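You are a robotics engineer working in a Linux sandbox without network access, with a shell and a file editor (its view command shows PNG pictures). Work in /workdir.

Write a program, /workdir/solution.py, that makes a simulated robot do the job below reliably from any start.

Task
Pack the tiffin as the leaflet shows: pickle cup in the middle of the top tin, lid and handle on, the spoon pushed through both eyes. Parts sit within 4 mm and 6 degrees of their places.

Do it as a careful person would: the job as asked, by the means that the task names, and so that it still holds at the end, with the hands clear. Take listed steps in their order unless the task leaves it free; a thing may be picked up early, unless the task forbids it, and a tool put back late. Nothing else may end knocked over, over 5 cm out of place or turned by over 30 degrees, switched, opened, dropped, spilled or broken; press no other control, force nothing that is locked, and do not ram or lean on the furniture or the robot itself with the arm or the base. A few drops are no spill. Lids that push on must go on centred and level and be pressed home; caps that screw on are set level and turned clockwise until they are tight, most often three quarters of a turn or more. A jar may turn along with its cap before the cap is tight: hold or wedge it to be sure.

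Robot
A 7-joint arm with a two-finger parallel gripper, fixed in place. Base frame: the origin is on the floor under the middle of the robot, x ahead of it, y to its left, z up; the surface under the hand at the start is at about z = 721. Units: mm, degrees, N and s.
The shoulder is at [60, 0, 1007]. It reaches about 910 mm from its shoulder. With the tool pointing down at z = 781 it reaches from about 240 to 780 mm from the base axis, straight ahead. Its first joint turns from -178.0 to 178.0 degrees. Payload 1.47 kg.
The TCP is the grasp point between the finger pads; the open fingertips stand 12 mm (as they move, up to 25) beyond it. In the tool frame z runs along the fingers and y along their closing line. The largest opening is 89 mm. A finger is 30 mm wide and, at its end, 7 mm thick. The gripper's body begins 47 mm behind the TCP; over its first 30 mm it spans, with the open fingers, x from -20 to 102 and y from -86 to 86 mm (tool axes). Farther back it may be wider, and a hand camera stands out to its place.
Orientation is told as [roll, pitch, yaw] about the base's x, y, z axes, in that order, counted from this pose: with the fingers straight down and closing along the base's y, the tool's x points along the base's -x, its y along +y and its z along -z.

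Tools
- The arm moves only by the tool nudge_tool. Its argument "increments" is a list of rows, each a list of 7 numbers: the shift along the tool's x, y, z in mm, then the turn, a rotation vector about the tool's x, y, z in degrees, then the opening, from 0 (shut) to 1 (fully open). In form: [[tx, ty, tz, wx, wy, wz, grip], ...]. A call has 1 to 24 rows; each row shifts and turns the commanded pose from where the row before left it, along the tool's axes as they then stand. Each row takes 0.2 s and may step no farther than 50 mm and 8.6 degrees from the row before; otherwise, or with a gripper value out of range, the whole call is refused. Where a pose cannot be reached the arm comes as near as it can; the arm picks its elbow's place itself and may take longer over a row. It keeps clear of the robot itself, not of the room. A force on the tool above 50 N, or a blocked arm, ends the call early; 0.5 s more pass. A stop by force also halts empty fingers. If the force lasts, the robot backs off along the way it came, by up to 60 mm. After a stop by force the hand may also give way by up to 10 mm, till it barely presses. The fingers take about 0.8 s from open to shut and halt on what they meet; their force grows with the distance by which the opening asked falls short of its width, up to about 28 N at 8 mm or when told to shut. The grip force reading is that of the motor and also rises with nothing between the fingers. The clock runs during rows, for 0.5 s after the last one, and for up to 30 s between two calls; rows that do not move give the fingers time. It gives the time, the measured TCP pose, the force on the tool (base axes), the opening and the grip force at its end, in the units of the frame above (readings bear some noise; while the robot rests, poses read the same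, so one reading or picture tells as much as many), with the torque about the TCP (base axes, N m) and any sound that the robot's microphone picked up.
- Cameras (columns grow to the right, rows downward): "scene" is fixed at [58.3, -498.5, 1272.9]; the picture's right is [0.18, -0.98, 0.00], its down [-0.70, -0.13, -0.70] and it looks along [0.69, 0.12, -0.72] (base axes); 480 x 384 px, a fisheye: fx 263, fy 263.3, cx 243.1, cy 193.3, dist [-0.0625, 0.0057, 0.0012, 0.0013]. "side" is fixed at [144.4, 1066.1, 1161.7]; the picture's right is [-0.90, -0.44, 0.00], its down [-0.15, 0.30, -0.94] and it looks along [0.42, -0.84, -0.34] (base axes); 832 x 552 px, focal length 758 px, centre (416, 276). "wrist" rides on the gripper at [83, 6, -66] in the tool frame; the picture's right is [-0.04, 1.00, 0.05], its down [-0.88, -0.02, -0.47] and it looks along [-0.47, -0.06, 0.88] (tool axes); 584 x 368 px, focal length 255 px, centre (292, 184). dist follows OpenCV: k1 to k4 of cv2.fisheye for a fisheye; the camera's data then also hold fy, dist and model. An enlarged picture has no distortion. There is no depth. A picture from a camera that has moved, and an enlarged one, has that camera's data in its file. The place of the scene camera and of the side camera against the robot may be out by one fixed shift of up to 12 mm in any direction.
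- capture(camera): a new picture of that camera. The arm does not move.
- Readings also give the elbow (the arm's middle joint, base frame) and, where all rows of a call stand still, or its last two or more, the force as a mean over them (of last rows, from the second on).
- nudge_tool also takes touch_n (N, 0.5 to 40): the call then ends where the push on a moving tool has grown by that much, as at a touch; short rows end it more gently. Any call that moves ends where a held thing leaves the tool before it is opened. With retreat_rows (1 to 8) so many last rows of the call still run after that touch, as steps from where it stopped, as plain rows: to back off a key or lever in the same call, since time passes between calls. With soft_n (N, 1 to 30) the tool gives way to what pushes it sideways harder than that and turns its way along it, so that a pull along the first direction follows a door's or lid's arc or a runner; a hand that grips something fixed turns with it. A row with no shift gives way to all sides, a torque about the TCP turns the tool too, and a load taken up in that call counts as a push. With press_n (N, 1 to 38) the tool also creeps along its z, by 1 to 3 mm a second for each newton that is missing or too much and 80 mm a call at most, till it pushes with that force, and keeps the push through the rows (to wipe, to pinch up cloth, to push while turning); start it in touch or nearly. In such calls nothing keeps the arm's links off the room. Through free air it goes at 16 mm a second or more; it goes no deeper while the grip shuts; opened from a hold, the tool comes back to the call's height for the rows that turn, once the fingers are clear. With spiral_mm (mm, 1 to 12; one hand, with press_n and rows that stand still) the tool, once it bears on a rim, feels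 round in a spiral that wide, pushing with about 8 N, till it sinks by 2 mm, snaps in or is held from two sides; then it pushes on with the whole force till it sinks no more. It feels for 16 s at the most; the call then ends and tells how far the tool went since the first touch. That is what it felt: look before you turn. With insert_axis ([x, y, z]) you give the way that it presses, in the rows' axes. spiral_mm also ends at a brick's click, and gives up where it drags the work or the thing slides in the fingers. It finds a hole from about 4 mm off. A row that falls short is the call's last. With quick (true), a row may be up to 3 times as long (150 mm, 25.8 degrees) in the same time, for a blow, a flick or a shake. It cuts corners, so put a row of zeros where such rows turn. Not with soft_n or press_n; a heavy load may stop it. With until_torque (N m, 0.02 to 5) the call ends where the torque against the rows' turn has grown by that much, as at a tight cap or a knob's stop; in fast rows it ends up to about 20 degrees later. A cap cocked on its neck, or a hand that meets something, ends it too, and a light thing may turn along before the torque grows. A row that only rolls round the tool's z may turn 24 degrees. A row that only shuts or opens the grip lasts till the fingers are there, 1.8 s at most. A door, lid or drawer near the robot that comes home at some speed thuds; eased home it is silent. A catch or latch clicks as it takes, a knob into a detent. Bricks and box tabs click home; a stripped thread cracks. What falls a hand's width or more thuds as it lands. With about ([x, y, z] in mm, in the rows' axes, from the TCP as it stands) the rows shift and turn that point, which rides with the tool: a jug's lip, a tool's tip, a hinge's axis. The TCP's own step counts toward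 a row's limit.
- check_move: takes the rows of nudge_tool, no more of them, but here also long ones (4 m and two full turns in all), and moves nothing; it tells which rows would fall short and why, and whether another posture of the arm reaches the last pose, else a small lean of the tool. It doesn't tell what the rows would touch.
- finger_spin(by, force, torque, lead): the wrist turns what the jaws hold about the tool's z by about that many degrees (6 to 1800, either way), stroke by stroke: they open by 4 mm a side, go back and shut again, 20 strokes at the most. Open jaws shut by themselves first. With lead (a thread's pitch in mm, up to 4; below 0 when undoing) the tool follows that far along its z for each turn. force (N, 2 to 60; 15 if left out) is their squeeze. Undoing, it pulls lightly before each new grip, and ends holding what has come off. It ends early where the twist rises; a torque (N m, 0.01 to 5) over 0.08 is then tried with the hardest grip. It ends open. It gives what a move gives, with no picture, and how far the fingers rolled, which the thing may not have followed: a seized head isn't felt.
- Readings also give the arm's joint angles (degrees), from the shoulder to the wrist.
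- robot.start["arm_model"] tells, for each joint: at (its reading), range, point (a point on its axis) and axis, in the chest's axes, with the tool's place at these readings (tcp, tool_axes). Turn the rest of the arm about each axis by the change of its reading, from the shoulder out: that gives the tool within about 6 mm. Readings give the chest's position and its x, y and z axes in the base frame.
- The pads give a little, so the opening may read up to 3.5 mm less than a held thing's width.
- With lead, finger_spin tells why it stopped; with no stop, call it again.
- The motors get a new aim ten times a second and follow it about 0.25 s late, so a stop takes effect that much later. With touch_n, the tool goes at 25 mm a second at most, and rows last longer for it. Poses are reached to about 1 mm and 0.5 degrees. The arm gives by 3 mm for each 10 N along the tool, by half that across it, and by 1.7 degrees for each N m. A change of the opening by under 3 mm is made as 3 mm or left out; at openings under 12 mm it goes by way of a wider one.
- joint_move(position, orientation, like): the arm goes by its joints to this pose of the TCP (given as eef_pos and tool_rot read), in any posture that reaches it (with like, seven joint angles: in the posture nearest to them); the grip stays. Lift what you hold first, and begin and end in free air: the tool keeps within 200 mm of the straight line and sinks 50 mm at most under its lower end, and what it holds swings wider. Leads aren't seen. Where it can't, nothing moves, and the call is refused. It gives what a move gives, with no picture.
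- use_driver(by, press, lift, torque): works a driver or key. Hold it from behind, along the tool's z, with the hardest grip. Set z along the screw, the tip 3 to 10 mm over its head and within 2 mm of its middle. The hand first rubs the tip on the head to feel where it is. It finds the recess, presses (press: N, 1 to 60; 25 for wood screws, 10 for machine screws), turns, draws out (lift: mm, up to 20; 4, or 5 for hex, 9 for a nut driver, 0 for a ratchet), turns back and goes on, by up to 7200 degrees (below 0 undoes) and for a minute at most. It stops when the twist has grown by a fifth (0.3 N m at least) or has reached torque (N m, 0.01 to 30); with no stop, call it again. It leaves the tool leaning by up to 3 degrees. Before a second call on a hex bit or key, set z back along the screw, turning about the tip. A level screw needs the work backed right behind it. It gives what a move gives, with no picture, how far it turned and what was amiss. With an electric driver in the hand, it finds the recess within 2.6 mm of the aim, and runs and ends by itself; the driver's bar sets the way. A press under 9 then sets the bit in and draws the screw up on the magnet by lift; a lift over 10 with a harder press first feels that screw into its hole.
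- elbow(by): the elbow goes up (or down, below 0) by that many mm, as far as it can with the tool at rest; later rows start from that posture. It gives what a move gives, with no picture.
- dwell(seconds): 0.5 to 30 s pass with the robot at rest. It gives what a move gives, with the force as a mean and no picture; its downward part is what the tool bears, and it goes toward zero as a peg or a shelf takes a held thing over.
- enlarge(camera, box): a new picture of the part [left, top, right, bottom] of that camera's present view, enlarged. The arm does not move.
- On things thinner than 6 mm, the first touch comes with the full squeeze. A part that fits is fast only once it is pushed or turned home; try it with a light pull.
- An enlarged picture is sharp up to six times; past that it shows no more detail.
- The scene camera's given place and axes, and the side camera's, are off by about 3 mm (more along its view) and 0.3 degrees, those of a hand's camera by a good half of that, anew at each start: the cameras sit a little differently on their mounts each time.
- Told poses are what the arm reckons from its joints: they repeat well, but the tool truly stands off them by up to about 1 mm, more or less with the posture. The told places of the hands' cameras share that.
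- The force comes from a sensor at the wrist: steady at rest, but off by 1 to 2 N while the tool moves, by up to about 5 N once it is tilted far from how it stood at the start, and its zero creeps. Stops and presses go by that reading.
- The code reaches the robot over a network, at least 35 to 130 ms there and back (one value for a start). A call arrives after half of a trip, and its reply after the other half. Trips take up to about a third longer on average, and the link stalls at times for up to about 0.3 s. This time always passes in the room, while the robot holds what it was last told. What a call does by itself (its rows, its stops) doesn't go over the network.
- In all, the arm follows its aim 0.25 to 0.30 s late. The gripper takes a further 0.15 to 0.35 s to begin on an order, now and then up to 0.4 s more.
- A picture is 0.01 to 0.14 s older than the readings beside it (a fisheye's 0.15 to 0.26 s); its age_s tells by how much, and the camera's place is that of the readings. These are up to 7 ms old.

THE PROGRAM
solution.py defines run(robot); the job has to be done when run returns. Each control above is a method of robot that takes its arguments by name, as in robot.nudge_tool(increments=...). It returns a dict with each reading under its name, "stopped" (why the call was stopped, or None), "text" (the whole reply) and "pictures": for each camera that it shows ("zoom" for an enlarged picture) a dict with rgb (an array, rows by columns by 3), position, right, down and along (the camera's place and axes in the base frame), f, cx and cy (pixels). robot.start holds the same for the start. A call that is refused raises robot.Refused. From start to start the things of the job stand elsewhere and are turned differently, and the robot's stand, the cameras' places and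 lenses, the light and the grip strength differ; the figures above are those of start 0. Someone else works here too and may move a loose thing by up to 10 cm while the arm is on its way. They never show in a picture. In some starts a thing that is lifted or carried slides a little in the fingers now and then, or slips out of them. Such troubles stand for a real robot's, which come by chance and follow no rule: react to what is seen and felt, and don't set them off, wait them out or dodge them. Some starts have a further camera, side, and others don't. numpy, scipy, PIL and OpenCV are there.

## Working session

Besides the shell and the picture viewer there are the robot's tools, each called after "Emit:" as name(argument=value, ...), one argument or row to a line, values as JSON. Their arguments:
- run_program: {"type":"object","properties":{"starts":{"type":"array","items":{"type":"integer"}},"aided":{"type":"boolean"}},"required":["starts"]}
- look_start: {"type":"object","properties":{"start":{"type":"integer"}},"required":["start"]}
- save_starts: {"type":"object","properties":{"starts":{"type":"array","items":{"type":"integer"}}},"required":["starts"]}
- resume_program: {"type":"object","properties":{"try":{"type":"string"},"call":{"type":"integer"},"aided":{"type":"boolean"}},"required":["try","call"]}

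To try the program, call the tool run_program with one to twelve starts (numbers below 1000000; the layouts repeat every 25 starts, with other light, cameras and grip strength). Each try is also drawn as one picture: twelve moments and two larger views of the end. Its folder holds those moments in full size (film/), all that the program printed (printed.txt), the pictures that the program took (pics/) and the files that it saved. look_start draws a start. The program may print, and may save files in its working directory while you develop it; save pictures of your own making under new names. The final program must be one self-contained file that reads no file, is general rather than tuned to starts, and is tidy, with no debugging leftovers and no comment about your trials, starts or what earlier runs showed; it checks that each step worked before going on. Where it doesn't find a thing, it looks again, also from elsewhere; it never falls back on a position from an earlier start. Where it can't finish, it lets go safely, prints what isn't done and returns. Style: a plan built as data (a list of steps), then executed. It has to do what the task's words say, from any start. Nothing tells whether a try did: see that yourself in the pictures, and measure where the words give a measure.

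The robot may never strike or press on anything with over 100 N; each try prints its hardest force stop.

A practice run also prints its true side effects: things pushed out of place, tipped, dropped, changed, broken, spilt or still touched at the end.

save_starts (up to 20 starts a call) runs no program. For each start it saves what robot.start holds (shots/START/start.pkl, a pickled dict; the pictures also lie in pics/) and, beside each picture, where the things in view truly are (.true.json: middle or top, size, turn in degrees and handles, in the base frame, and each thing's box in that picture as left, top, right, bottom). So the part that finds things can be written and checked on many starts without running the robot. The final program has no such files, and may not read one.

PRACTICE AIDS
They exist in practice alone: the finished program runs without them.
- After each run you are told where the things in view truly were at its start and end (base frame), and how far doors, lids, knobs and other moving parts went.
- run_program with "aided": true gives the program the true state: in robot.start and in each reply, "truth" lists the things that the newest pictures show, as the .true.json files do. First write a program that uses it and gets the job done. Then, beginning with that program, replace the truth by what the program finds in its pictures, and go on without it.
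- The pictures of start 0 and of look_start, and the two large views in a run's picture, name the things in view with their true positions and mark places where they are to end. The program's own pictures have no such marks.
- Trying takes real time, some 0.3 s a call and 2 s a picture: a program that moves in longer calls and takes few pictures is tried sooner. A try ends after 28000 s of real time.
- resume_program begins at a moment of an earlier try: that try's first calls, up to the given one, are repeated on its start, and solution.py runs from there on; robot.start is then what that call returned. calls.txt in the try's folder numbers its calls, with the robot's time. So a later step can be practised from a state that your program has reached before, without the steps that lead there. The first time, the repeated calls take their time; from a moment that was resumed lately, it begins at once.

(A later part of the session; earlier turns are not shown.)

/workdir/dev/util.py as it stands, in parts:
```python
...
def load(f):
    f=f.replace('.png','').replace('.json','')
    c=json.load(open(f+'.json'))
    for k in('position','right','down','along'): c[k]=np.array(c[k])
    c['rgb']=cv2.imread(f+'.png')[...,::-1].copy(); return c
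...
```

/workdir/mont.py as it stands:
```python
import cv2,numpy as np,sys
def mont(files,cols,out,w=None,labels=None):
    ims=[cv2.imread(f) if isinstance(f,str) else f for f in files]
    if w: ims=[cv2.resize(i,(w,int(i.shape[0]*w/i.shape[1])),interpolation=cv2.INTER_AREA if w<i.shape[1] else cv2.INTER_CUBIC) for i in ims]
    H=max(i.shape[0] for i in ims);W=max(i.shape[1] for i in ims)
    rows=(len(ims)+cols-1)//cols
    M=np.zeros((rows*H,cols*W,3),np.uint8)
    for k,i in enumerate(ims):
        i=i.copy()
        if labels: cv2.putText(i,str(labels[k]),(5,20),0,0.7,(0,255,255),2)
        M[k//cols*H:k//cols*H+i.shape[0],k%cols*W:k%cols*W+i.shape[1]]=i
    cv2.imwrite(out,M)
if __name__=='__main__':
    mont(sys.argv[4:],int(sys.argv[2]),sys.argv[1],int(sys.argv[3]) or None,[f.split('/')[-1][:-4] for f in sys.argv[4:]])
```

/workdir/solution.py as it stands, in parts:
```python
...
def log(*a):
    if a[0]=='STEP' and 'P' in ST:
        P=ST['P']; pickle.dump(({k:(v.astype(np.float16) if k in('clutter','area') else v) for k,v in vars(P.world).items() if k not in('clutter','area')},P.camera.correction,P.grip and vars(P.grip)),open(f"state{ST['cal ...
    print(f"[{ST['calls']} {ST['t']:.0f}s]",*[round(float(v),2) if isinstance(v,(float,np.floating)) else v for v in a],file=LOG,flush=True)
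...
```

```bash
cd /workdir && cp dev/final_v2.py solution.py; grep "pick spoon\|take:" runs/065_start245/log.txt | cut -c1-100 | sed -n '1,6p;23,40p'; grep -v stride runs/065_start245/log.txt | head -14 | cut -c1-170;  grep stride runs/065_start245/log.txt | head -8
```

```text
[13 814s] pick spoon cost 7.68 (-7, 0, 0) [ 52.84 419.09 746.09 141.42  -4.06   4.77] 364.35
[38 851s]   take: short by 12.57
[50 864s] pick spoon cost 31.6 (-7, 0, 0) [ 53.15 423.54 746.86 141.7  -11.32  14.32] 413.33
[76 903s]   take: short by 8.28
[88 916s] pick spoon cost 67.56 (-7, 0, 0) [ 52.74 420.3  745.67 141.22  -3.63   4.81] 365.67
[113 953s]   take: short by 13.15
[424 1373s] pick spoon cost 331.47 (-7, 0, 0) [ 52.76 426.41 746.39 141.   -11.11  14.32] 416.13
[449 1411s]   take: short by 8.08
[461 1424s] pick spoon cost 128.87 (-7, 0, 0) [ 51.35 416.55 746.95 -40.15  11.89 -13.35] 291.67
[488 1460s]   take: short by 5.61
[500 1472s] pick spoon cost 168.89 (-7, 0, 0) [ 51.4  415.12 747.29 -40.13  11.85 -13.47] 289.76
[524 1504s]   take: short by 16.22
[536 1515s] pick spoon cost 88.85 (-7, 0, 0) [ 50.95 414.62 747.38 -40.97  11.89 -13.23] 290.15
[561 1548s]   take: short by 15.56
[573 1559s] pick spoon cost 128.84 (-7, 0, 0) [ 51.06 413.02 747.24 -40.39  11.78 -13.32] 288.2
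[601 1597s]   take: short by 5.28
[602 1599s]   take: opening 14.7 24.5
[641 1661s] pick spoon cost 1.97 (-7, 0, 0) [ 36.28 448.11 742.71 -53.72   3.79  -2.78] 361.16
[671 1704s]   take: short by 0.51
[672 1706s]   take: opening 14.7 24.6
[1 0s] STEP spoon off its rest
[3 807s]   travel lift 0.0
[4 811s]     joints [47.6, -19.7, -15.9, 133.3, -9.9, 37.9, 7.6]
[8 811s]   travel lift 0.0
[9 814s]     joints [64.4, -19.4, -5.7, 133.6, -2.9, 37.5, 1.9]
[13 814s] pick spoon cost 7.68 (-7, 0, 0) [ 52.84 419.09 746.09 141.42  -4.06   4.77] 364.35
[13 814s]   travel lift 0.0
[15 821s]     joints [45.0, -6.4, 9.5, 120.6, -3.1, 70.7, 143.9]
[20 822s]     glance spoon 0.98
[27 829s]   track spoon 0.99 [-0.04 -0.49 -0.16  0.18 -0.01  0.04] err [0.  0.3 0.7] 0.5 tilt 0 f01.jpg
[33 844s]   track spoon 0.95 [ 0.34 -0.41  0.    0.   -0.   -0.01] err [0.4 0.6 0.7] 0.5 tilt 0 f02.jpg
[38 851s]   take: short by 12.57
[38 851s] TROUBLE the fingers do not get down beside the spoon 
[38 851s] STEP spoon off its rest
[37 850s]       stride 11.88 [ 0.07 -0.5   0.59] [ 0.24 -0.87  1.99]
[74 900s]       stride 8.64 [ 0.06 -0.04 -0.36] [-0.21 -0.07  0.21]
[75 902s]       stride 7.44 [ 0.16 -0.04  0.74] [-0.5  -0.56  2.38]
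[112 952s]       stride 11.96 [ 0.3  -0.4   1.19] [-0.54 -0.67  2.51]
[149 1002s]       stride 8.23 [-0.63 -0.35  0.35] [0.01 0.01 0.73]
[150 1004s]       stride 7.03 [-0.63 -0.35  1.45] [-0.38 -0.52  2.6 ]
[187 1054s]       stride 11.72 [0.21 0.72 0.75] [-1.24  0.12  2.24]
[224 1105s]       stride 7.72 [0.13 0.16 0.92] [-0.57 -0.66  2.66]
```

```bash
cd /workdir && python3 dev/final.py && cp solution.py dev/final_v3.py && diff dev/final_v2.py solution.py; grep -c "log(" solution.py; ls runs | grep -c "start4[2-4][0-9]"; ls runs | grep "start4[2-4][0-9]"
```

```text
unused local stereo cost
unused local stereo cost
unused arg survey step
unused arg measure_frame step
unused arg lay_out step
unused arg withdraw step
1813 lines
1028a1029,1031
> SPOON_GRIP = Grip((-7, 0, 0), 6.5, 14.8, 28, (6, 12, 18), play=(1, 2, 0, 0, 0, 2), drops=())
> BLADE_GRIPS = [Grip((x, 0, 0), 8, 6.8, 17, (0, 10, -10, 20, -20), play=(), spare=3, cost=2 * rank)
>                for rank, x in enumerate((24, 100, 50, 76))]     # shallower fingertips would ride up onto the blade
1034,1036c1037
<          "spoon": [Grip((x, 0, 0), 8, 6.8, 17, (0, 10, -10, 20, -20), play=(), spare=5, cost=2 * rank)
<                    for rank, x in enumerate((24, 100, 50, 76))]}
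< SPOON_GRIP = Grip((-7, 0, 0), 6.5, 14.8, 28, (6, 12, 18), play=(1, 2, 0, 0, 0, 2), drops=())
---
>          "spoon": [*BLADE_GRIPS, replace(SPOON_GRIP, play=(), cost=3)]}
1297a1299,1302
>     def failures_at(self, hand):
>         """How often a grip has failed at this place; it counts twice with the hand turned the same way."""
>         return sum(length(difference(hand, old)[:k]) < 12 for old in self.failed for k in (3, 6))
> 
1308,1309c1313,1314
<                         repeats = sum(length(difference(hand, old)[:k]) < 12 for old in self.failed for k in (3, 6))
<                         options.append((terrain.cost(hand, grip.gape) + extra + 20 * repeats, grip, spin, local))
---
>                         cost = terrain.cost(hand, grip.gape) + extra + 20 * self.failures_at(hand)
>                         options.append((cost, grip, spin, local))
1558c1563,1565
<         if world.held or tilt_of(pose) > 4 or terrain.cost(pose @ SPOON_GRIP.hand(6), SPOON_GRIP.gape) > 2 * CRAMPED:
---
>         hand = pose @ SPOON_GRIP.hand(6)
>         awkward = tilt_of(pose) > 4 or self.failures_at(hand) or terrain.cost(hand, SPOON_GRIP.gape) > 2 * CRAMPED
>         if world.held or awkward:
1
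2
060_start420
060_start421
```

Emit:
run_program(
  starts=[422,423,424,425,426,427,428,429,430,431],
)

```text
start 422: the program ran to its end; ended at 1303 s after 1038 calls; force stops 0; side effects: none; picture: runs/066_start422/film.png
truly, at the start (base frame, mm): tiffin frame middle [514.0, 450.0, 814.0], turned -90.0 degrees; green tiffin tin middle [335.0, 700.0, 750.0], turned 2.0 degrees; red tiffin tin middle [558.0, 316.0, 750.0], turned -93.0 degrees; blue tiffin tin middle [530.0, 636.0, 750.0], turned -43.0 degrees; pickle cup middle [383.0, 567.0, 739.0], turned 15.0 degrees; tiffin lid middle [259.0, 325.0, 739.0], turned -17.0 degrees; tiffin handle middle [397.0, 413.0, 755.0], turned -102.0 degrees; locking spoon middle [323.0, 522.0, 741.0], turned -95.0 degrees
truly, at the end (base frame, mm): tiffin frame middle [576.0, 511.0, 814.0], turned -92.0 degrees; green tiffin tin middle [577.0, 512.0, 754.0], turned -48.0 degrees; red tiffin tin middle [577.0, 513.0, 796.0], turned -163.0 degrees; blue tiffin tin middle [577.0, 511.0, 838.0], turned -72.0 degrees; pickle cup middle [577.0, 512.0, 839.0], turned 73.0 degrees; tiffin lid middle [578.0, 511.0, 869.0], turned 63.0 degrees; tiffin handle middle [576.0, 512.0, 912.0], turned -92.0 degrees; locking spoon middle [577.0, 491.0, 887.0], turned -92.0 degrees; leaflet middle [747.0, 484.0, 859.0], turned -87.0 degrees; spoon rest middle [307.0, 505.0, 735.0], turned -118.0 degrees
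lid on, pressed home, attempt 1: the lid does not sit right
The tiffin is packed.

start 423: the program ran to its end; ended at 1091 s after 845 calls; force stops 0; side effects: none; picture: runs/066_start423/film.png
truly, at the start (base frame, mm): tiffin frame middle [495.0, 393.0, 805.0], turned -73.0 degrees; green tiffin tin middle [509.0, 597.0, 741.0], turned -179.0 degrees; red tiffin tin middle [296.0, 548.0, 741.0], turned 10.0 degrees; blue tiffin tin middle [524.0, 259.0, 741.0], turned -77.0 degrees; pickle cup middle [391.0, 442.0, 730.0], turned 7.0 degrees; tiffin lid middle [390.0, 188.0, 731.0], turned 99.0 degrees; tiffin handle middle [347.0, 321.0, 746.0], turned -96.0 degrees; locking spoon middle [281.0, 273.0, 735.0], turned -98.0 degrees; spoon rest middle [280.0, 260.0, 726.0], turned -98.0 degrees
truly, at the end (base frame, mm): tiffin frame middle [495.0, 394.0, 805.0], turned -73.0 degrees; green tiffin tin middle [495.0, 394.0, 745.0], turned 138.0 degrees; red tiffin tin middle [496.0, 394.0, 787.0], turned 47.0 degrees; blue tiffin tin middle [495.0, 395.0, 829.0], turned 13.0 degrees; pickle cup middle [495.0, 394.0, 830.0], turned -15.0 degrees; tiffin lid middle [495.0, 395.0, 861.0], turned 142.0 degrees; tiffin handle middle [495.0, 394.0, 903.0], turned -72.0 degrees; locking spoon middle [501.0, 374.0, 878.0], turned -73.0 degrees; leaflet middle [716.0, 382.0, 850.0], turned -86.0 degrees; spoon rest middle [280.0, 260.0, 726.0], turned -98.0 degrees
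The tiffin is packed.

start 424: the program ran to its end; ended at 1189 s after 918 calls; force stops 0; side effects: none; picture: runs/066_start424/film.png
truly, at the start (base frame, mm): tiffin frame middle [619.0, 409.0, 806.0], turned 21.0 degrees; green tiffin tin middle [575.0, 583.0, 742.0], turned 60.0 degrees; red tiffin tin middle [606.0, 253.0, 742.0], turned 48.0 degrees; blue tiffin tin middle [378.0, 573.0, 742.0], turned 178.0 degrees; pickle cup middle [525.0, 344.0, 731.0], turned -84.0 degrees; tiffin lid middle [424.0, 201.0, 732.0], turned -148.0 degrees; tiffin handle middle [430.0, 403.0, 747.0], turned -68.0 degrees; locking spoon middle [369.0, 384.0, 736.0], turned -88.0 degrees
truly, at the end (base frame, mm): 
lid on, pressed home, attempt 1: stopped in row 16: the held thing left the tool; the commanded pose is now the measured one
spoon off its rest, attempt 1: the fingers do not get down beside the spoon
The tiffin is packed.

start 425: the program ran to its end; ended at 1138 s after 869 calls; force stops 0; side effects: none; picture: runs/066_start425/film.png
truly, at the start (base frame, mm): tiffin frame middle [535.0, 332.0, 809.0], turned -90.0 degrees; green tiffin tin middle [496.0, 540.0, 745.0], turned -20.0 degrees; red tiffin tin middle [602.0, 172.0, 745.0], turned -21.0 degrees; blue tiffin tin middle [647.0, 468.0, 745.0], turned -45.0 degrees; pickle cup middle [684.0, 337.0, 734.0], turned 84.0 degrees; tiffin lid middle [383.0, 184.0, 735.0], turned 161.0 degrees; tiffin handle middle [431.0, 429.0, 750.0], turned -94.0 degrees; locking spoon middle [369.0, 407.0, 739.0], turned -92.0 degrees; spoon rest middle [369.0, 395.0, 730.0], turned -92.0 degrees
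truly, at the end (base frame, mm): tiffin frame middle [488.0, 284.0, 809.0], turned -91.0 degrees; green tiffin tin middle [488.0, 284.0, 749.0], turned 7.0 degrees; red tiffin tin middle [488.0, 284.0, 791.0], turned 48.0 degrees; blue tiffin tin middle [488.0, 284.0, 833.0], turned 74.0 degrees; pickle cup middle [488.0, 284.0, 834.0], turned 14.0 degrees; tiffin lid middle [488.0, 284.0, 865.0], turned 143.0 degrees; tiffin handle middle [488.0, 283.0, 907.0], turned -91.0 degrees; locking spoon middle [488.0, 263.0, 882.0], turned -92.0 degrees; spoon rest middle [369.0, 395.0, 730.0], turned -92.0 degrees
The tiffin is packed.

start 426: the program ran to its end; ended at 1106 s after 846 calls; force stops 0; side effects: none; picture: runs/066_start426/film.png
truly, at the start (base frame, mm): tiffin frame middle [523.0, 420.0, 817.0], turned 0.0 degrees; green tiffin tin middle [276.0, 646.0, 753.0], turned 50.0 degrees; red tiffin tin middle [501.0, 580.0, 753.0], turned -153.0 degrees; blue tiffin tin middle [527.0, 270.0, 753.0], turned -168.0 degrees; pickle cup middle [361.0, 530.0, 742.0], turned -166.0 degrees; tiffin lid middle [352.0, 252.0, 743.0], turned -40.0 degrees; tiffin handle middle [353.0, 398.0, 758.0], turned -96.0 degrees; locking spoon middle [263.0, 443.0, 747.0], turned -79.0 degrees
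truly, at the end (base frame, mm): tiffin frame middle [523.0, 420.0, 817.0], turned 0.0 degrees; green tiffin tin middle [523.0, 419.0, 757.0], turned -10.0 degrees; red tiffin tin middle [523.0, 420.0, 799.0], turned 116.0 degrees; blue tiffin tin middle [523.0, 419.0, 841.0], turned -168.0 degrees; pickle cup middle [523.0, 420.0, 842.0], turned 145.0 degrees; tiffin lid middle [523.0, 419.0, 873.0], turned -59.0 degrees; tiffin handle middle [522.0, 419.0, 915.0], turned 180.0 degrees; locking spoon middle [502.0, 420.0, 890.0], turned -180.0 degrees; spoon rest middle [254.0, 439.0, 738.0], turned -72.0 degrees; stirring spoon middle [230.0, 743.0, 795.0], turned -102.0 degrees; leaflet middle [739.0, 517.0, 862.0], turned -76.0 degrees
The tiffin is packed.

start 427: the program ran to its end; ended at 1671 s after 1270 calls; force stops 0; side effects: none; picture: runs/066_start427/film.png
truly, at the start (base frame, mm): tiffin frame middle [567.0, 363.0, 823.0], turned -81.0 degrees; green tiffin tin middle [555.0, 578.0, 759.0], turned -50.0 degrees; red tiffin tin middle [513.0, 183.0, 759.0], turned 129.0 degrees; blue tiffin tin middle [412.0, 506.0, 759.0], turned 82.0 degrees; pickle cup middle [601.0, 272.0, 748.0], turned 165.0 degrees; tiffin lid middle [331.0, 211.0, 748.0], turned -147.0 degrees; tiffin handle middle [433.0, 380.0, 764.0], turned 72.0 degrees; locking spoon middle [304.0, 402.0, 753.0], turned -87.0 degrees
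truly, at the end (base frame, mm): tiffin frame middle [567.0, 363.0, 823.0], turned -81.0 degrees; green tiffin tin middle [568.0, 364.0, 763.0], turned -100.0 degrees; red tiffin tin middle [568.0, 362.0, 805.0], turned -152.0 degrees; blue tiffin tin middle [568.0, 363.0, 847.0], turned 83.0 degrees; pickle cup middle [568.0, 363.0, 848.0], turned 44.0 degrees; tiffin lid middle [568.0, 363.0, 878.0], turned -98.0 degrees; tiffin handle middle [568.0, 363.0, 921.0], turned 99.0 degrees; locking spoon middle [571.0, 343.0, 895.0], turned -81.0 degrees; leaflet middle [770.0, 439.0, 867.0], turned -91.0 degrees
pickle cup into the middle of the blue tin, attempt 1: the cup does not stay in one place
pickle cup into the middle of the blue tin, attempt 2: the cup does not stay in one place
pickle cup into the middle of the blue tin, attempt 3: the cup does not stay in one place
pickle cup into the middle of the blue tin, attempt 4: the cup does not stay in one place
pickle cup into the middle of the blue tin, attempt 5: the cup does not stay in one place
The tiffin is packed.

start 428: the program ran to its end; ended at 1661 s after 1249 calls; force stops 0; side effects: none; picture: runs/066_start428/film.png
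truly, at the start (base frame, mm): tiffin frame middle [568.0, 43.0, 808.0], turned -170.0 degrees; green tiffin tin middle [306.0, 82.0, 744.0], turned 13.0 degrees; red tiffin tin middle [702.0, 70.0, 744.0], turned 35.0 degrees; blue tiffin tin middle [650.0, 234.0, 744.0], turned -91.0 degrees; pickle cup middle [409.0, 329.0, 733.0], turned -163.0 degrees; tiffin lid middle [294.0, 238.0, 733.0], turned 154.0 degrees; tiffin handle middle [462.0, 179.0, 749.0], turned 94.0 degrees; locking spoon middle [497.0, 284.0, 738.0], turned -179.0 degrees; leaflet middle [497.0, -158.0, 853.0], turned 174.0 degrees; spoon rest middle [486.0, 282.0, 729.0], turned 171.0 degrees
truly, at the end (base frame, mm): tiffin frame middle [597.0, 120.0, 808.0], turned -169.0 degrees; green tiffin tin middle [598.0, 120.0, 748.0], turned -75.0 degrees; red tiffin tin middle [597.0, 120.0, 790.0], turned 78.0 degrees; blue tiffin tin middle [598.0, 120.0, 832.0], turned -161.0 degrees; pickle cup middle [597.0, 121.0, 833.0], turned 92.0 degrees; tiffin lid middle [598.0, 120.0, 863.0], turned 115.0 degrees; tiffin handle middle [599.0, 121.0, 906.0], turned 11.0 degrees; locking spoon middle [577.0, 117.0, 881.0], turned -170.0 degrees; leaflet middle [497.0, -158.0, 853.0], turned 174.0 degrees; spoon rest middle [486.0, 282.0, 729.0], turned 171.0 degrees
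green tin into the frame, attempt 1: stopped in row 9: the held thing left the tool; the commanded pose is now the measured one
spoon off its rest, attempt 1: stopped in row 6: the held thing left the tool; the commanded pose is now the measured one
spoon through both eyes, attempt 1: the spoon lay on its face
spoon through both eyes, attempt 2: stopped in row 5: the held thing left the tool; the commanded pose is now the measured one
spoon through both eyes, attempt 3: the spoon catches on its way through the eyes
The tiffin is packed.

start 429: the program ran to its end; ended at 1240 s after 938 calls; force stops 0; side effects: none; picture: runs/066_start429/film.png
truly, at the start (base frame, mm): tiffin frame middle [552.0, 400.0, 813.0], turned -63.0 degrees; green tiffin tin middle [386.0, 635.0, 749.0], turned 135.0 degrees; red tiffin tin middle [458.0, 236.0, 749.0], turned 161.0 degrees; blue tiffin tin middle [530.0, 604.0, 749.0], turned -172.0 degrees; pickle cup middle [461.0, 375.0, 738.0], turned 99.0 degrees; tiffin lid middle [294.0, 291.0, 738.0], turned 62.0 degrees; tiffin handle middle [382.0, 427.0, 754.0], turned -90.0 degrees; locking spoon middle [311.0, 474.0, 730.0], turned -77.0 degrees
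truly, at the end (base frame, mm): tiffin frame middle [551.0, 401.0, 813.0], turned -64.0 degrees; green tiffin tin middle [552.0, 402.0, 753.0], turned -136.0 degrees; red tiffin tin middle [552.0, 401.0, 795.0], turned -137.0 degrees; blue tiffin tin middle [551.0, 401.0, 837.0], turned 173.0 degrees; pickle cup middle [552.0, 402.0, 838.0], turned -46.0 degrees; tiffin lid middle [551.0, 401.0, 868.0], turned 110.0 degrees; tiffin handle middle [551.0, 401.0, 911.0], turned -63.0 degrees; locking spoon middle [561.0, 383.0, 885.0], turned -64.0 degrees; leaflet middle [781.0, 415.0, 857.0], turned -89.0 degrees
spoon off its rest, attempt 1: the fingers do not get down beside the spoon
The tiffin is packed.

start 430: the program ran to its end; ended at 1096 s after 860 calls; force stops 0; side effects: none; picture: runs/066_start430/film.png
truly, at the start (base frame, mm): tiffin frame middle [481.0, 353.0, 808.0], turned -105.0 degrees; green tiffin tin middle [567.0, 168.0, 744.0], turned -15.0 degrees; red tiffin tin middle [591.0, 505.0, 744.0], turned -21.0 degrees; blue tiffin tin middle [443.0, 559.0, 744.0], turned 137.0 degrees; pickle cup middle [287.0, 569.0, 733.0], turned -36.0 degrees; tiffin lid middle [402.0, 156.0, 733.0], turned -7.0 degrees; tiffin handle middle [375.0, 306.0, 749.0], turned -102.0 degrees; locking spoon middle [287.0, 340.0, 734.0], turned -90.0 degrees; spoon rest middle [275.0, 326.0, 729.0], turned -113.0 degrees; stirring spoon middle [335.0, 688.0, 786.0], turned -85.0 degrees; stirring spoon middle [332.0, 732.0, 786.0], turned -85.0 degrees
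truly, at the end (base frame, mm): tiffin frame middle [481.0, 353.0, 808.0], turned -105.0 degrees; green tiffin tin middle [481.0, 354.0, 748.0], turned 31.0 degrees; red tiffin tin middle [480.0, 354.0, 790.0], turned -56.0 degrees; blue tiffin tin middle [481.0, 353.0, 832.0], turned 143.0 degrees; pickle cup middle [481.0, 353.0, 833.0], turned -90.0 degrees; tiffin lid middle [481.0, 353.0, 863.0], turned 29.0 degrees; tiffin handle middle [481.0, 354.0, 906.0], turned -104.0 degrees; locking spoon middle [476.0, 334.0, 881.0], turned -105.0 degrees; spoon rest middle [275.0, 326.0, 729.0], turned -113.0 degrees; leaflet middle [753.0, 416.0, 853.0], turned -91.0 degrees
The tiffin is packed.

start 431: the program ran to its end; ended at 1140 s after 883 calls; force stops 0; side effects: none; picture: runs/066_start431/film.png
truly, at the start (base frame, mm): tiffin frame middle [484.0, 457.0, 805.0], turned -124.0 degrees; green tiffin tin middle [566.0, 285.0, 741.0], turned 98.0 degrees; red tiffin tin middle [315.0, 620.0, 741.0], turned -137.0 degrees; blue tiffin tin middle [510.0, 579.0, 741.0], turned -78.0 degrees; pickle cup middle [232.0, 522.0, 730.0], turned 62.0 degrees; tiffin lid middle [328.0, 272.0, 730.0], turned 113.0 degrees; tiffin handle middle [363.0, 443.0, 746.0], turned 93.0 degrees; locking spoon middle [290.0, 428.0, 735.0], turned -83.0 degrees
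truly, at the end (base frame, mm): tiffin frame middle [484.0, 457.0, 805.0], turned -124.0 degrees; green tiffin tin middle [484.0, 458.0, 745.0], turned 122.0 degrees; red tiffin tin middle [484.0, 457.0, 787.0], turned -150.0 degrees; blue tiffin tin middle [484.0, 457.0, 829.0], turned -112.0 degrees; pickle cup middle [484.0, 457.0, 830.0], turned 81.0 degrees; tiffin lid middle [484.0, 457.0, 860.0], turned 109.0 degrees; tiffin handle middle [485.0, 456.0, 903.0], turned 56.0 degrees; locking spoon middle [473.0, 440.0, 878.0], turned -124.0 degrees; spoon rest middle [305.0, 426.0, 726.0], turned -88.0 degrees; leaflet middle [754.0, 436.0, 850.0], turned -87.0 degrees
The tiffin is packed.
```

View /workdir/runs/066_start424/film.png

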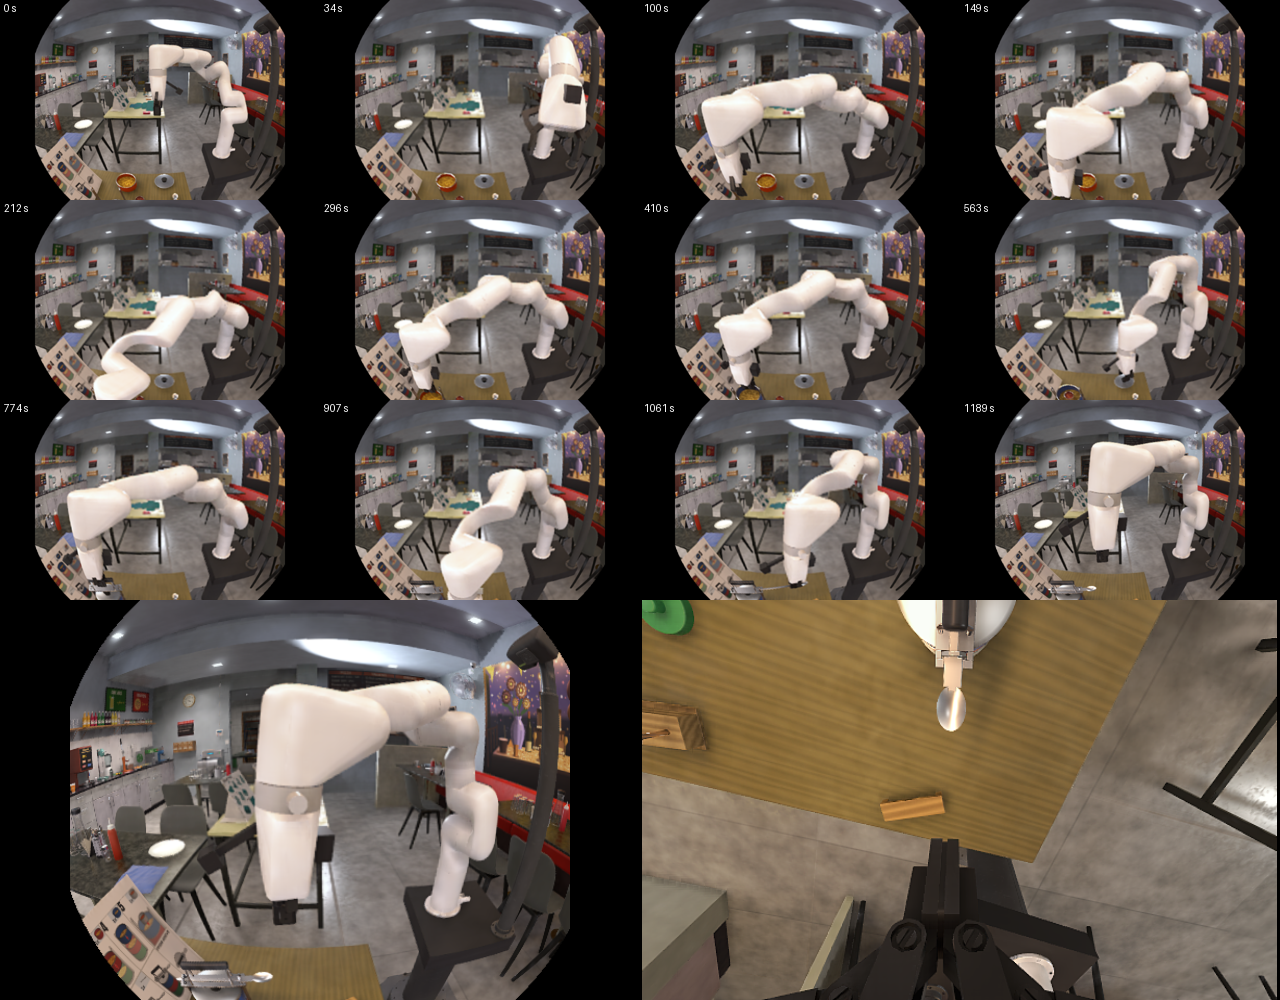

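```bash
cd /workdir && grep -n "log(" solution.py; grep -n "def track" -A28 src/f_skills.py; grep -n "def seek" -A48 src/f_skills.py; grep -n "def glance" -A26 src/f_skills.py; grep -n "def cup_shape" -A10 src/c_shapes.py
```

```text
482:        self.tones = np.log(cv2.GaussianBlur(self.rgb.astype(np.float32), (0, 0), 0.9) + 40)
265:    def track(self, name, views):
266-        """Update a thing's pose from pictures. False if it has been moved; then it is sought."""
267-        world, shape = self.world, self.world.shape(name)
268-        before = world.poses[name]
269-        pose, share = refit(name, shape, before, views, world.solids(views[-1].hand, name))
270-        log_fit('  track', self, name, pose, share, views, difference(before, pose))
271-        if share > shape.proof:
272-            world.poses[name] = pose
273-            return True
274-        self.seek(name, before[:3, 3])
275-        return False
276-
277-    def glance(self):
278-        """Check that the things in plain view are still in their places."""
279-        world, views = self.world, self.camera.quarters()
280-        for name, pose in list(world.poses.items()):
281-            shape, solids = world.shape(name), world.solids(self.arm.pose, name)
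282-            if share_shown(carry(pose, shape.flat[:, :3]), views, solids) > 0.8:
283-                share = refit(name, shape, pose, views, solids)[1]
284-                log('    glance', name, share)
285-                if share < 0.7 * shape.proof:
286-                    self.seek(name, pose[:3, 3])
287-                    return length((world.poses[name] - pose)[:3, 3]) < 5
288-        return True
289-
290-    def check_hold(self):
291-        """See how the thing sits in the fingers now. False if it has slid down or sagged in them."""
292-        world, name, grip = self.world, self.world.held, self.grip
293-        if not grip.play:
218:    def seek(self, name, near, height=None):
219-        """Look for a thing that is lost, from more and more places: at height in the frame, and on the table."""
220-        world, views = self.world, []
221-        forms = [name] + [form for form in SHAPES if form != name and (form in name or name in form)]
222-        for asides, span in (((-8, 8), 220), ((28,), 450), ((-28,), 450)):
223-            for aside in asides:
224-                views = views[-4:] + self.overlook(near, aside)
225-            guesses = [(name, world.table + height, world.poses["frame"][:3, 3], 90)] if height else []
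226-            for form, *place in guesses + [(form, world.table, near, span) for form in forms]:
227-                pose = search(form, world.shape(form), views, *place, world.solids(self.arm.pose, name), fallen=True)
228-                if pose is not None:
229-                    world.poses.pop(name, None)
230-                    world.poses[form] = pose
231-                    log('  SOUGHT', form, pose[:3, 3], tilt_of(pose), err(form, pose))
232-                    if form != name:
233-                        raise Trouble(f"found the {form} instead of the {name}")
234-                    return
235-        raise Trouble(f"the {name} is not to be seen")
236-
237-    def close_ups(self, name, pose, margin=10.0):
238-        points = self.world.shape(name).flat[:, :3]
239-        parts = [points]
240-        if name == "frame":
241-            parts += [POSTS[(POSTS[:, 2] > 140) & (POSTS[:, 0] * side > 0), :3] for side in (-1, 1)]
242-        if name == "spoon":
243-            parts = [points[points[:, 0] < 30], points[points[:, 0] > 30]]
244-        return [self.camera.close_up(carry(pose, part), margin) for part in parts]
245-
246-    def from_both_sides(self, name, pose=None, margin=10.0):
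247-        """Close-ups of a thing from its left and its right, with the hand turned as it is."""
248-        pose, views, start = self.world.poses[name] if pose is None else pose, [], self.arm.aim
249-        middle = carry(pose, self.world.shape(name).flat[:, :3].mean(0))
250-        left = unit(start[:3, 1] * [1, 1, 0])
251-        ahead = np.cross(UP, left) * (30 + 0.7 * (start[2, 3] - middle[2]) * start[2, 0])
252-        for side in (-1, 1):
253-            hand = shift(*(middle - ahead + 60 * side * left - start[:3, 3])[:2]) @ start
254-            self.arm.line(within_reach(shift(z=Terrain(self.world.clutter).lift(self.outline(hand))) @ hand))
255-            views += self.close_ups(name, pose, margin)
256-        self.arm.line(start)
257-        return views
258-
259-    def views_of_frame(self):
260-        """Close-ups of the frame from here, or from both sides if the load hides it."""
261-        frame, solids = self.world.poses["frame"], self.world.solids(self.arm.pose, "frame")
262-        views = self.close_ups("frame", frame)
263-        return views if share_shown(carry(frame, POSTS[:, :3]), views, solids) > 0.15 else self.from_both_sides("frame")
264-
265-    def track(self, name, views):
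266-        """Update a thing's pose from pictures. False if it has been moved; then it is sought."""
277:    def glance(self):
278-        """Check that the things in plain view are still in their places."""
279-        world, views = self.world, self.camera.quarters()
280-        for name, pose in list(world.poses.items()):
281-            shape, solids = world.shape(name), world.solids(self.arm.pose, name)
282-            if share_shown(carry(pose, shape.flat[:, :3]), views, solids) > 0.8:
283-                share = refit(name, shape, pose, views, solids)[1]
284-                log('    glance', name, share)
285-                if share < 0.7 * shape.proof:
286-                    self.seek(name, pose[:3, 3])
287-                    return length((world.poses[name] - pose)[:3, 3]) < 5
288-        return True
289-
290-    def check_hold(self):
291-        """See how the thing sits in the fingers now. False if it has slid down or sagged in them."""
292-        world, name, grip = self.world, self.world.held, self.grip
293-        if not grip.play:
294-            return True
295-        shape, before, pads = SHAPES[name], self.arm.pose @ world.hold, shift(*grip.point)
296-        views, solids = self.close_ups(name, shift(z=-3) @ before), world.solids(self.arm.pose, name)
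297-        pose, share = fit(shape, before, views, grip.play, 4, solids, grip.point)
298-        pose, share = fit(shape, pose, views, grip.play, 2.5, solids, grip.point)
299-        log_fit('  hold2', self, name, pose, share, views, difference(before, pose))
300-        if share < 0.85 and grip.drops:
301-            slides = [shift(x, 0, -drop) @ turn(x=sag) for x, drop, sag in product((0, -6, 6), grip.drops, (0, 5))]
302-            free = [4, 1, 4, 4, 4, grip.play[5]]
303-            slid, match = max((fit(shape, before @ pads @ slide @ inverse(pads), views, free, 5, solids, grip.point)
79:def cup_shape():
80-    rim = np.vstack([ring(20, 25.3, 1), ring(17.7, 25.3, -1)])
81-    return Shape(rim, [drum(19.7, 0, 25)], (25.3,), rim)
82-
83-
84-def lid_shape():
85-    edge = ring(50, 8, 1)
86-    return Shape(np.vstack([edge, ring(13, 26.5, -1)]), [drum(49, 0, 7.5), drum(12.5, 6, 26)], (8,), edge)
87-
88-
89-def frame_shape():
```

View /workdir/runs/066_start427/film.png

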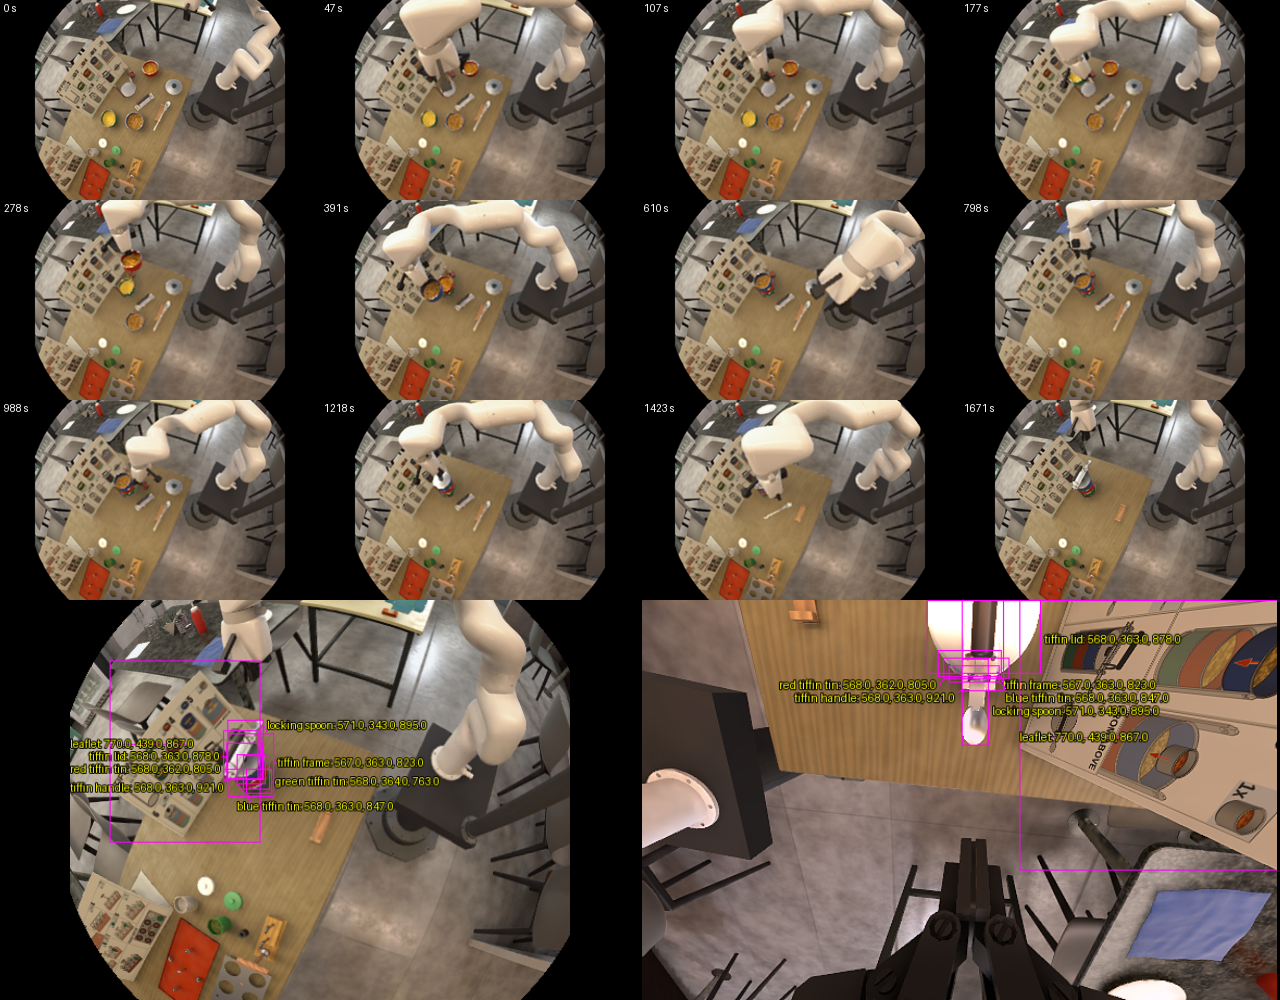

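```bash
cd /workdir && awk '$2>440 && $2<545' runs/066_start427/calls.txt | awk '{printf "%s:%d:%s ", $1,$2,substr($4,1,1)}'; echo; python3 - <<'EOF'
import json,glob
for f in sorted(glob.glob('runs/066_start427/pics/*_zoom.json'),key=lambda f:int(f.split('/')[-1].split('_')[0])):
    n=int(f.split('/')[-1].split('_')[0])
    d=json.load(open(f))
    if 360<n<500 and d['f']>600: print(n,d['position'],d['f'],end=' | ')
EOF
```

```text
322:440:n 323:441:n 324:443:n 325:444:n 326:445:n 327:448:n 328:450:n 329:452:n 330:454:n 331:454:e 332:454:e 333:454:e 334:457:n 335:457:e 336:457:e 337:457:e 338:458:n 339:460:n 340:462:n 341:467:n 342:469:n 343:469:e 344:469:e 345:469:e 346:470:e 347:475:n 348:475:e 349:475:e 350:475:e 351:475:e 352:477:n 353:477:e 354:477:e 355:477:e 356:478:e 357:486:n 358:487:n 359:487:e 360:487:e 361:488:e 362:488:e 363:493:n 364:493:e 365:493:e 366:493:e 367:494:e 368:495:n 369:495:e 370:496:e 371:496:e 372:496:e 373:504:n 374:505:n 375:505:e 376:506:e 377:506:e 378:506:e 379:511:n 380:511:e 381:511:e 382:511:e 383:512:e 384:513:n 385:513:e 386:514:e 387:514:e 388:514:e 389:522:n 390:524:n 391:524:e 392:524:e 393:524:e 394:524:e 395:529:n 396:529:e 397:530:e 398:530:e 399:530:e 400:532:n 401:532:e 402:532:e 403:532:e 404:532:e 405:536:n 406:542:n 407:543:n 408:543:e 409:543:e 410:543:e 411:544:e 
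369 [529.4, 443.1, 1027.3] 604.6 | 370 [529.5, 443.1, 1027.3] 1199.3 | 371 [529.6, 443.1, 1027.3] 1187.9 | 373 [642.3, 401.3, 1027.1] 604.6 | 374 [642.3, 401.4, 1027.0] 1247.5 | 375 [642.2, 401.4, 1027.0] 1247.3 | 
```

```bash
cd /workdir && P=runs/066_start427/pics; ls $P | grep png | sort -n | awk -F_ '$1>375 && $1<420' | tr '\n' ' '; python3 mont.py /tmp/m.png 4 400 $(ls $P | grep png | sort -n | awk -F_ '$1>375' | head -16 | sed "s|^|$P/|")
```

```text
382_zoom.png 383_zoom.png 384_zoom.png 385_zoom.png 387_zoom.png 388_zoom.png 389_zoom.png 390_zoom.png 392_zoom.png 393_zoom.png 394_zoom.png 395_zoom.png 399_zoom.png 400_zoom.png 401_zoom.png 402_zoom.png 404_zoom.png 405_zoom.png 406_zoom.png 407_zoom.png 409_zoom.png 410_zoom.png 411_zoom.png 412_zoom.png 415_zoom.png 416_zoom.png 417_zoom.png 418_zoom.png 
```

View /tmp/m.png

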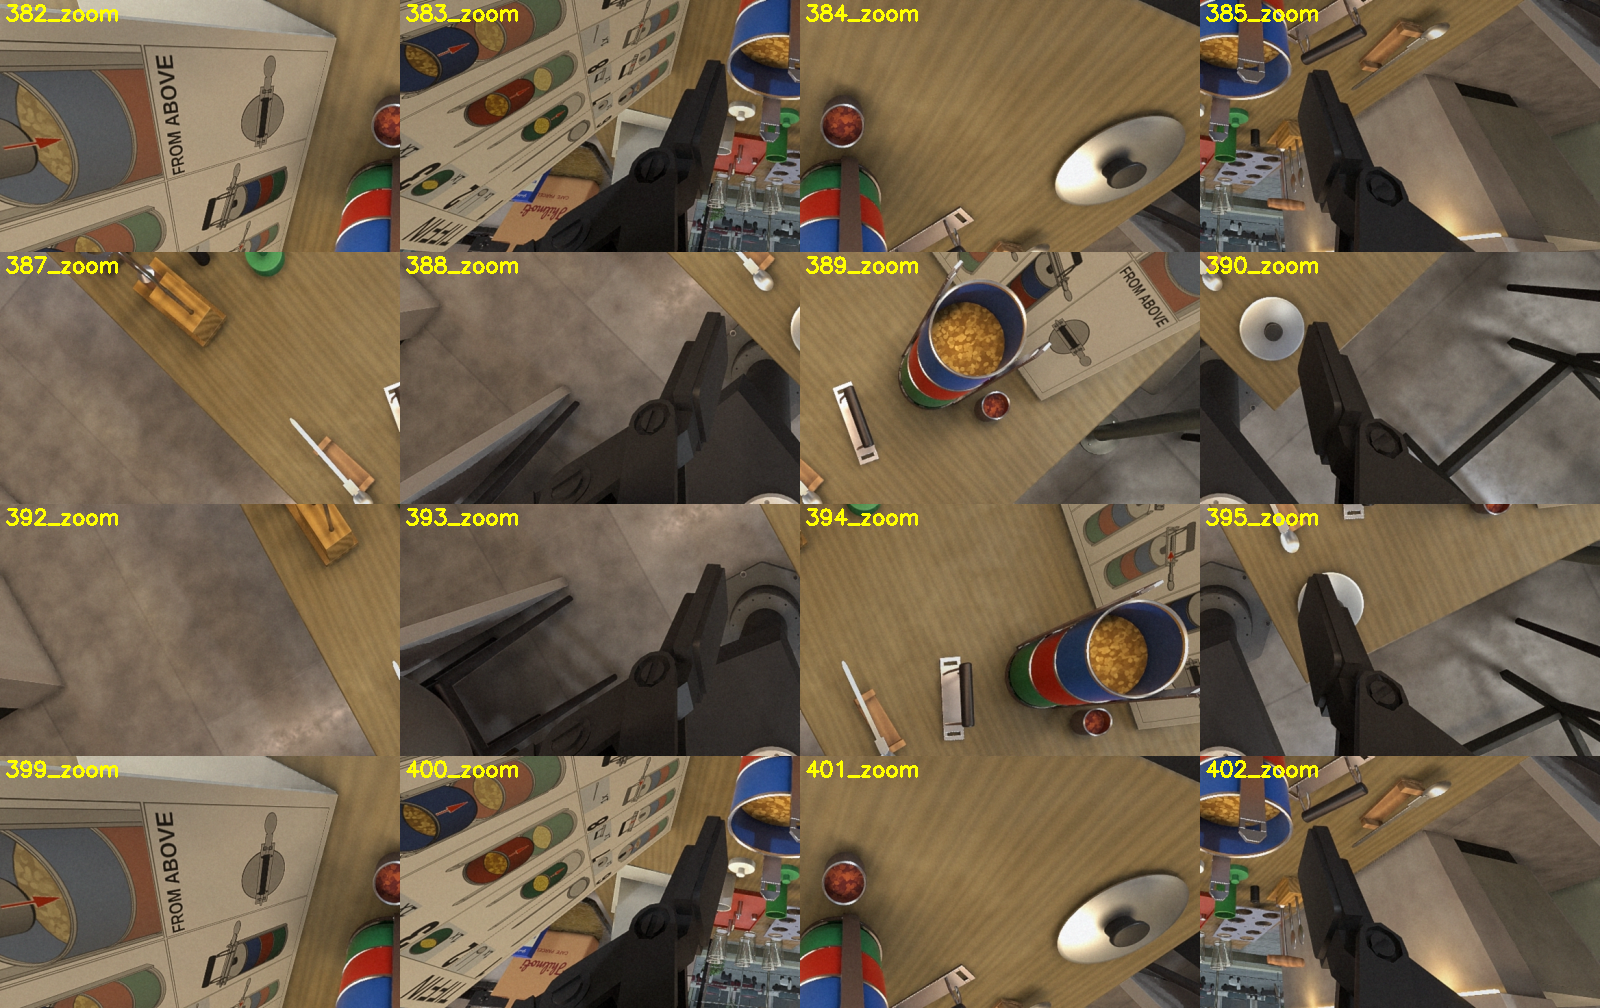

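```bash
cd /workdir && grep -n "glance()\|self.track(" src/*.py; grep -n "def stack" -A75 src/f_skills.py; grep -n "def measure_frame" -A22 src/f_skills.py
```

```text
src/f_skills.py:337:            if not self.glance() or arm.aim is not hover:
src/f_skills.py:340:            if not self.track(name, views):
src/f_skills.py:345:            if self.track(name, self.close_ups(name, world.poses[name])):
src/f_skills.py:484:            if self.check_hold() and self.track("frame", self.views_of_frame()):
src/f_skills.py:498:            if self.track("frame", views):
462:    def stack(self, step):
463-        """Take a thing and seat it in the frame."""
464-        world, name = self.world, step.thing
465-
466-        def seating(hand):
467-            return min(self.best_turn(step, inverse(hand), terrain)[0], 1.5 * CRAMPED if may_regrip else np.inf)
468-
469-        if "toppled handle" in world.poses:
470-            self.stand_up()
471-        if not world.held and world.in_frame(name) and not step.press:
472-            with suppress(Trouble):
473-                return self.confirm(step)
474-        for may_regrip in (True, False):
475-            terrain = Terrain(world.heights(but=name, hollow=True))
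476-            if not world.held:
477-                self.pick(name, GRIPS[name], later=seating)
478-            log('  seating', seating(inverse(world.hold)))
479-            if may_regrip and seating(inverse(world.hold)) > CRAMPED:
480-                self.put_aside()
481-        for _ in range(3):
482-            _, spin = cheapest([self.best_turn(step, world.hold, Terrain(world.heights(hollow=True)))])
483-            self.convey(shift(z=POST_TOP + 25 - step.height) @ self.seat_of(step) @ spin)
484-            if self.check_hold() and self.track("frame", self.views_of_frame()):
485-                break
486-        else:
487-            raise Trouble(f"the {name} or the frame does not stay in one place")
488-        self.seat(step, spin)
489-        self.release()
490-        self.confirm(step)
491-
492-    def measure_frame(self, step):
493-        """Look at the frame from both sides of the line of its posts."""
494-        for _ in range(3):
495-            hands = [self.world.poses["frame"] @ spin @ DOWN for spin in turns_of("frame")]
496-            self.travel(min(hands, key=lambda hand: abs(spin_of(hand))))
497-            views = self.from_both_sides("frame")
498-            if self.track("frame", views):
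499-                return self.locate_posts(views)
500-        raise Trouble("the frame does not stay in one place")
501-
502-    def locate_posts(self, views):
503-        world = self.world
504-        posts = replace(world.shape("frame"), edges=POSTS)
505-        pose, share = refit("frame", posts, world.poses["frame"], views, world.solids(views[-1].hand, "frame"), 3)
506-        log_fit('  posts', self, 'frame', pose, share, [], difference(world.poses["frame"], pose))
507-        if share > 0.62:
508-            world.poses["frame"] = pose
509-        else:
510-            self.seek("frame", pose[:3, 3])
511-
512-    def locate_top(self):
513-        """Measure the uppermost tin's rim from where the hand stands, so that the arm's own errors cancel."""
514-        world = self.world
515-        whole, frame = world.shape("frame"), world.poses["frame"]
516-        views = [self.camera.close_up(carry(frame, whole.flat[:, :3]))]
517-        pose, share = fit(replace(whole, edges=whole.flat), frame, views, [1.5, 1.5, 0, 0, 0, 0], 2,
518-                          world.solids(self.arm.pose, "frame"))
519-        log_fit('  top', self, 'frame', pose, share, views, (pose - frame)[:3, 3])
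520-        if share > 0.5:
521-            world.packed[world.top] = inverse(frame) @ pose @ world.packed[world.top]
522-            log('    top is', err(world.top, frame @ world.packed[world.top]))
523-
524-    def seat(self, step, spin):
525-        """Lower the held thing past the tips of the posts, look again from close by, and set it in."""
526-        arm, world = self.arm, self.world
527-        arm.line(shift(z=POST_TOP + 6 - step.height) @ self.seat_of(step) @ spin @ inverse(world.hold), step=8)
528-        goal = self.seat_of(step) @ spin
529-        if step.thing != "handle":
530-            self.ease_in(shift(z=POST_TOP - 12 - step.height) @ goal, 0, 1.7, beyond=0, careful=20, stride=2)
531-            self.ease_in(shift(z=16) @ goal, 0, 2.0, beyond=0, careful=2)
532-            self.check_hold()
533-            if world.packed:
534-                self.locate_top()
535-            goal = self.seat_of(step) @ spin
536-        self.ease_in(goal, step.slack, 3.0, careful=40)
537-        if step.press:
492:    def measure_frame(self, step):
493-        """Look at the frame from both sides of the line of its posts."""
494-        for _ in range(3):
495-            hands = [self.world.poses["frame"] @ spin @ DOWN for spin in turns_of("frame")]
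496-            self.travel(min(hands, key=lambda hand: abs(spin_of(hand))))
497-            views = self.from_both_sides("frame")
498-            if self.track("frame", views):
499-                return self.locate_posts(views)
500-        raise Trouble("the frame does not stay in one place")
501-
502-    def locate_posts(self, views):
503-        world = self.world
504-        posts = replace(world.shape("frame"), edges=POSTS)
505-        pose, share = refit("frame", posts, world.poses["frame"], views, world.solids(views[-1].hand, "frame"), 3)
506-        log_fit('  posts', self, 'frame', pose, share, [], difference(world.poses["frame"], pose))
507-        if share > 0.62:
508-            world.poses["frame"] = pose
509-        else:
510-            self.seek("frame", pose[:3, 3])
511-
512-    def locate_top(self):
513-        """Measure the uppermost tin's rim from where the hand stands, so that the arm's own errors cancel."""
514-        world = self.world
```

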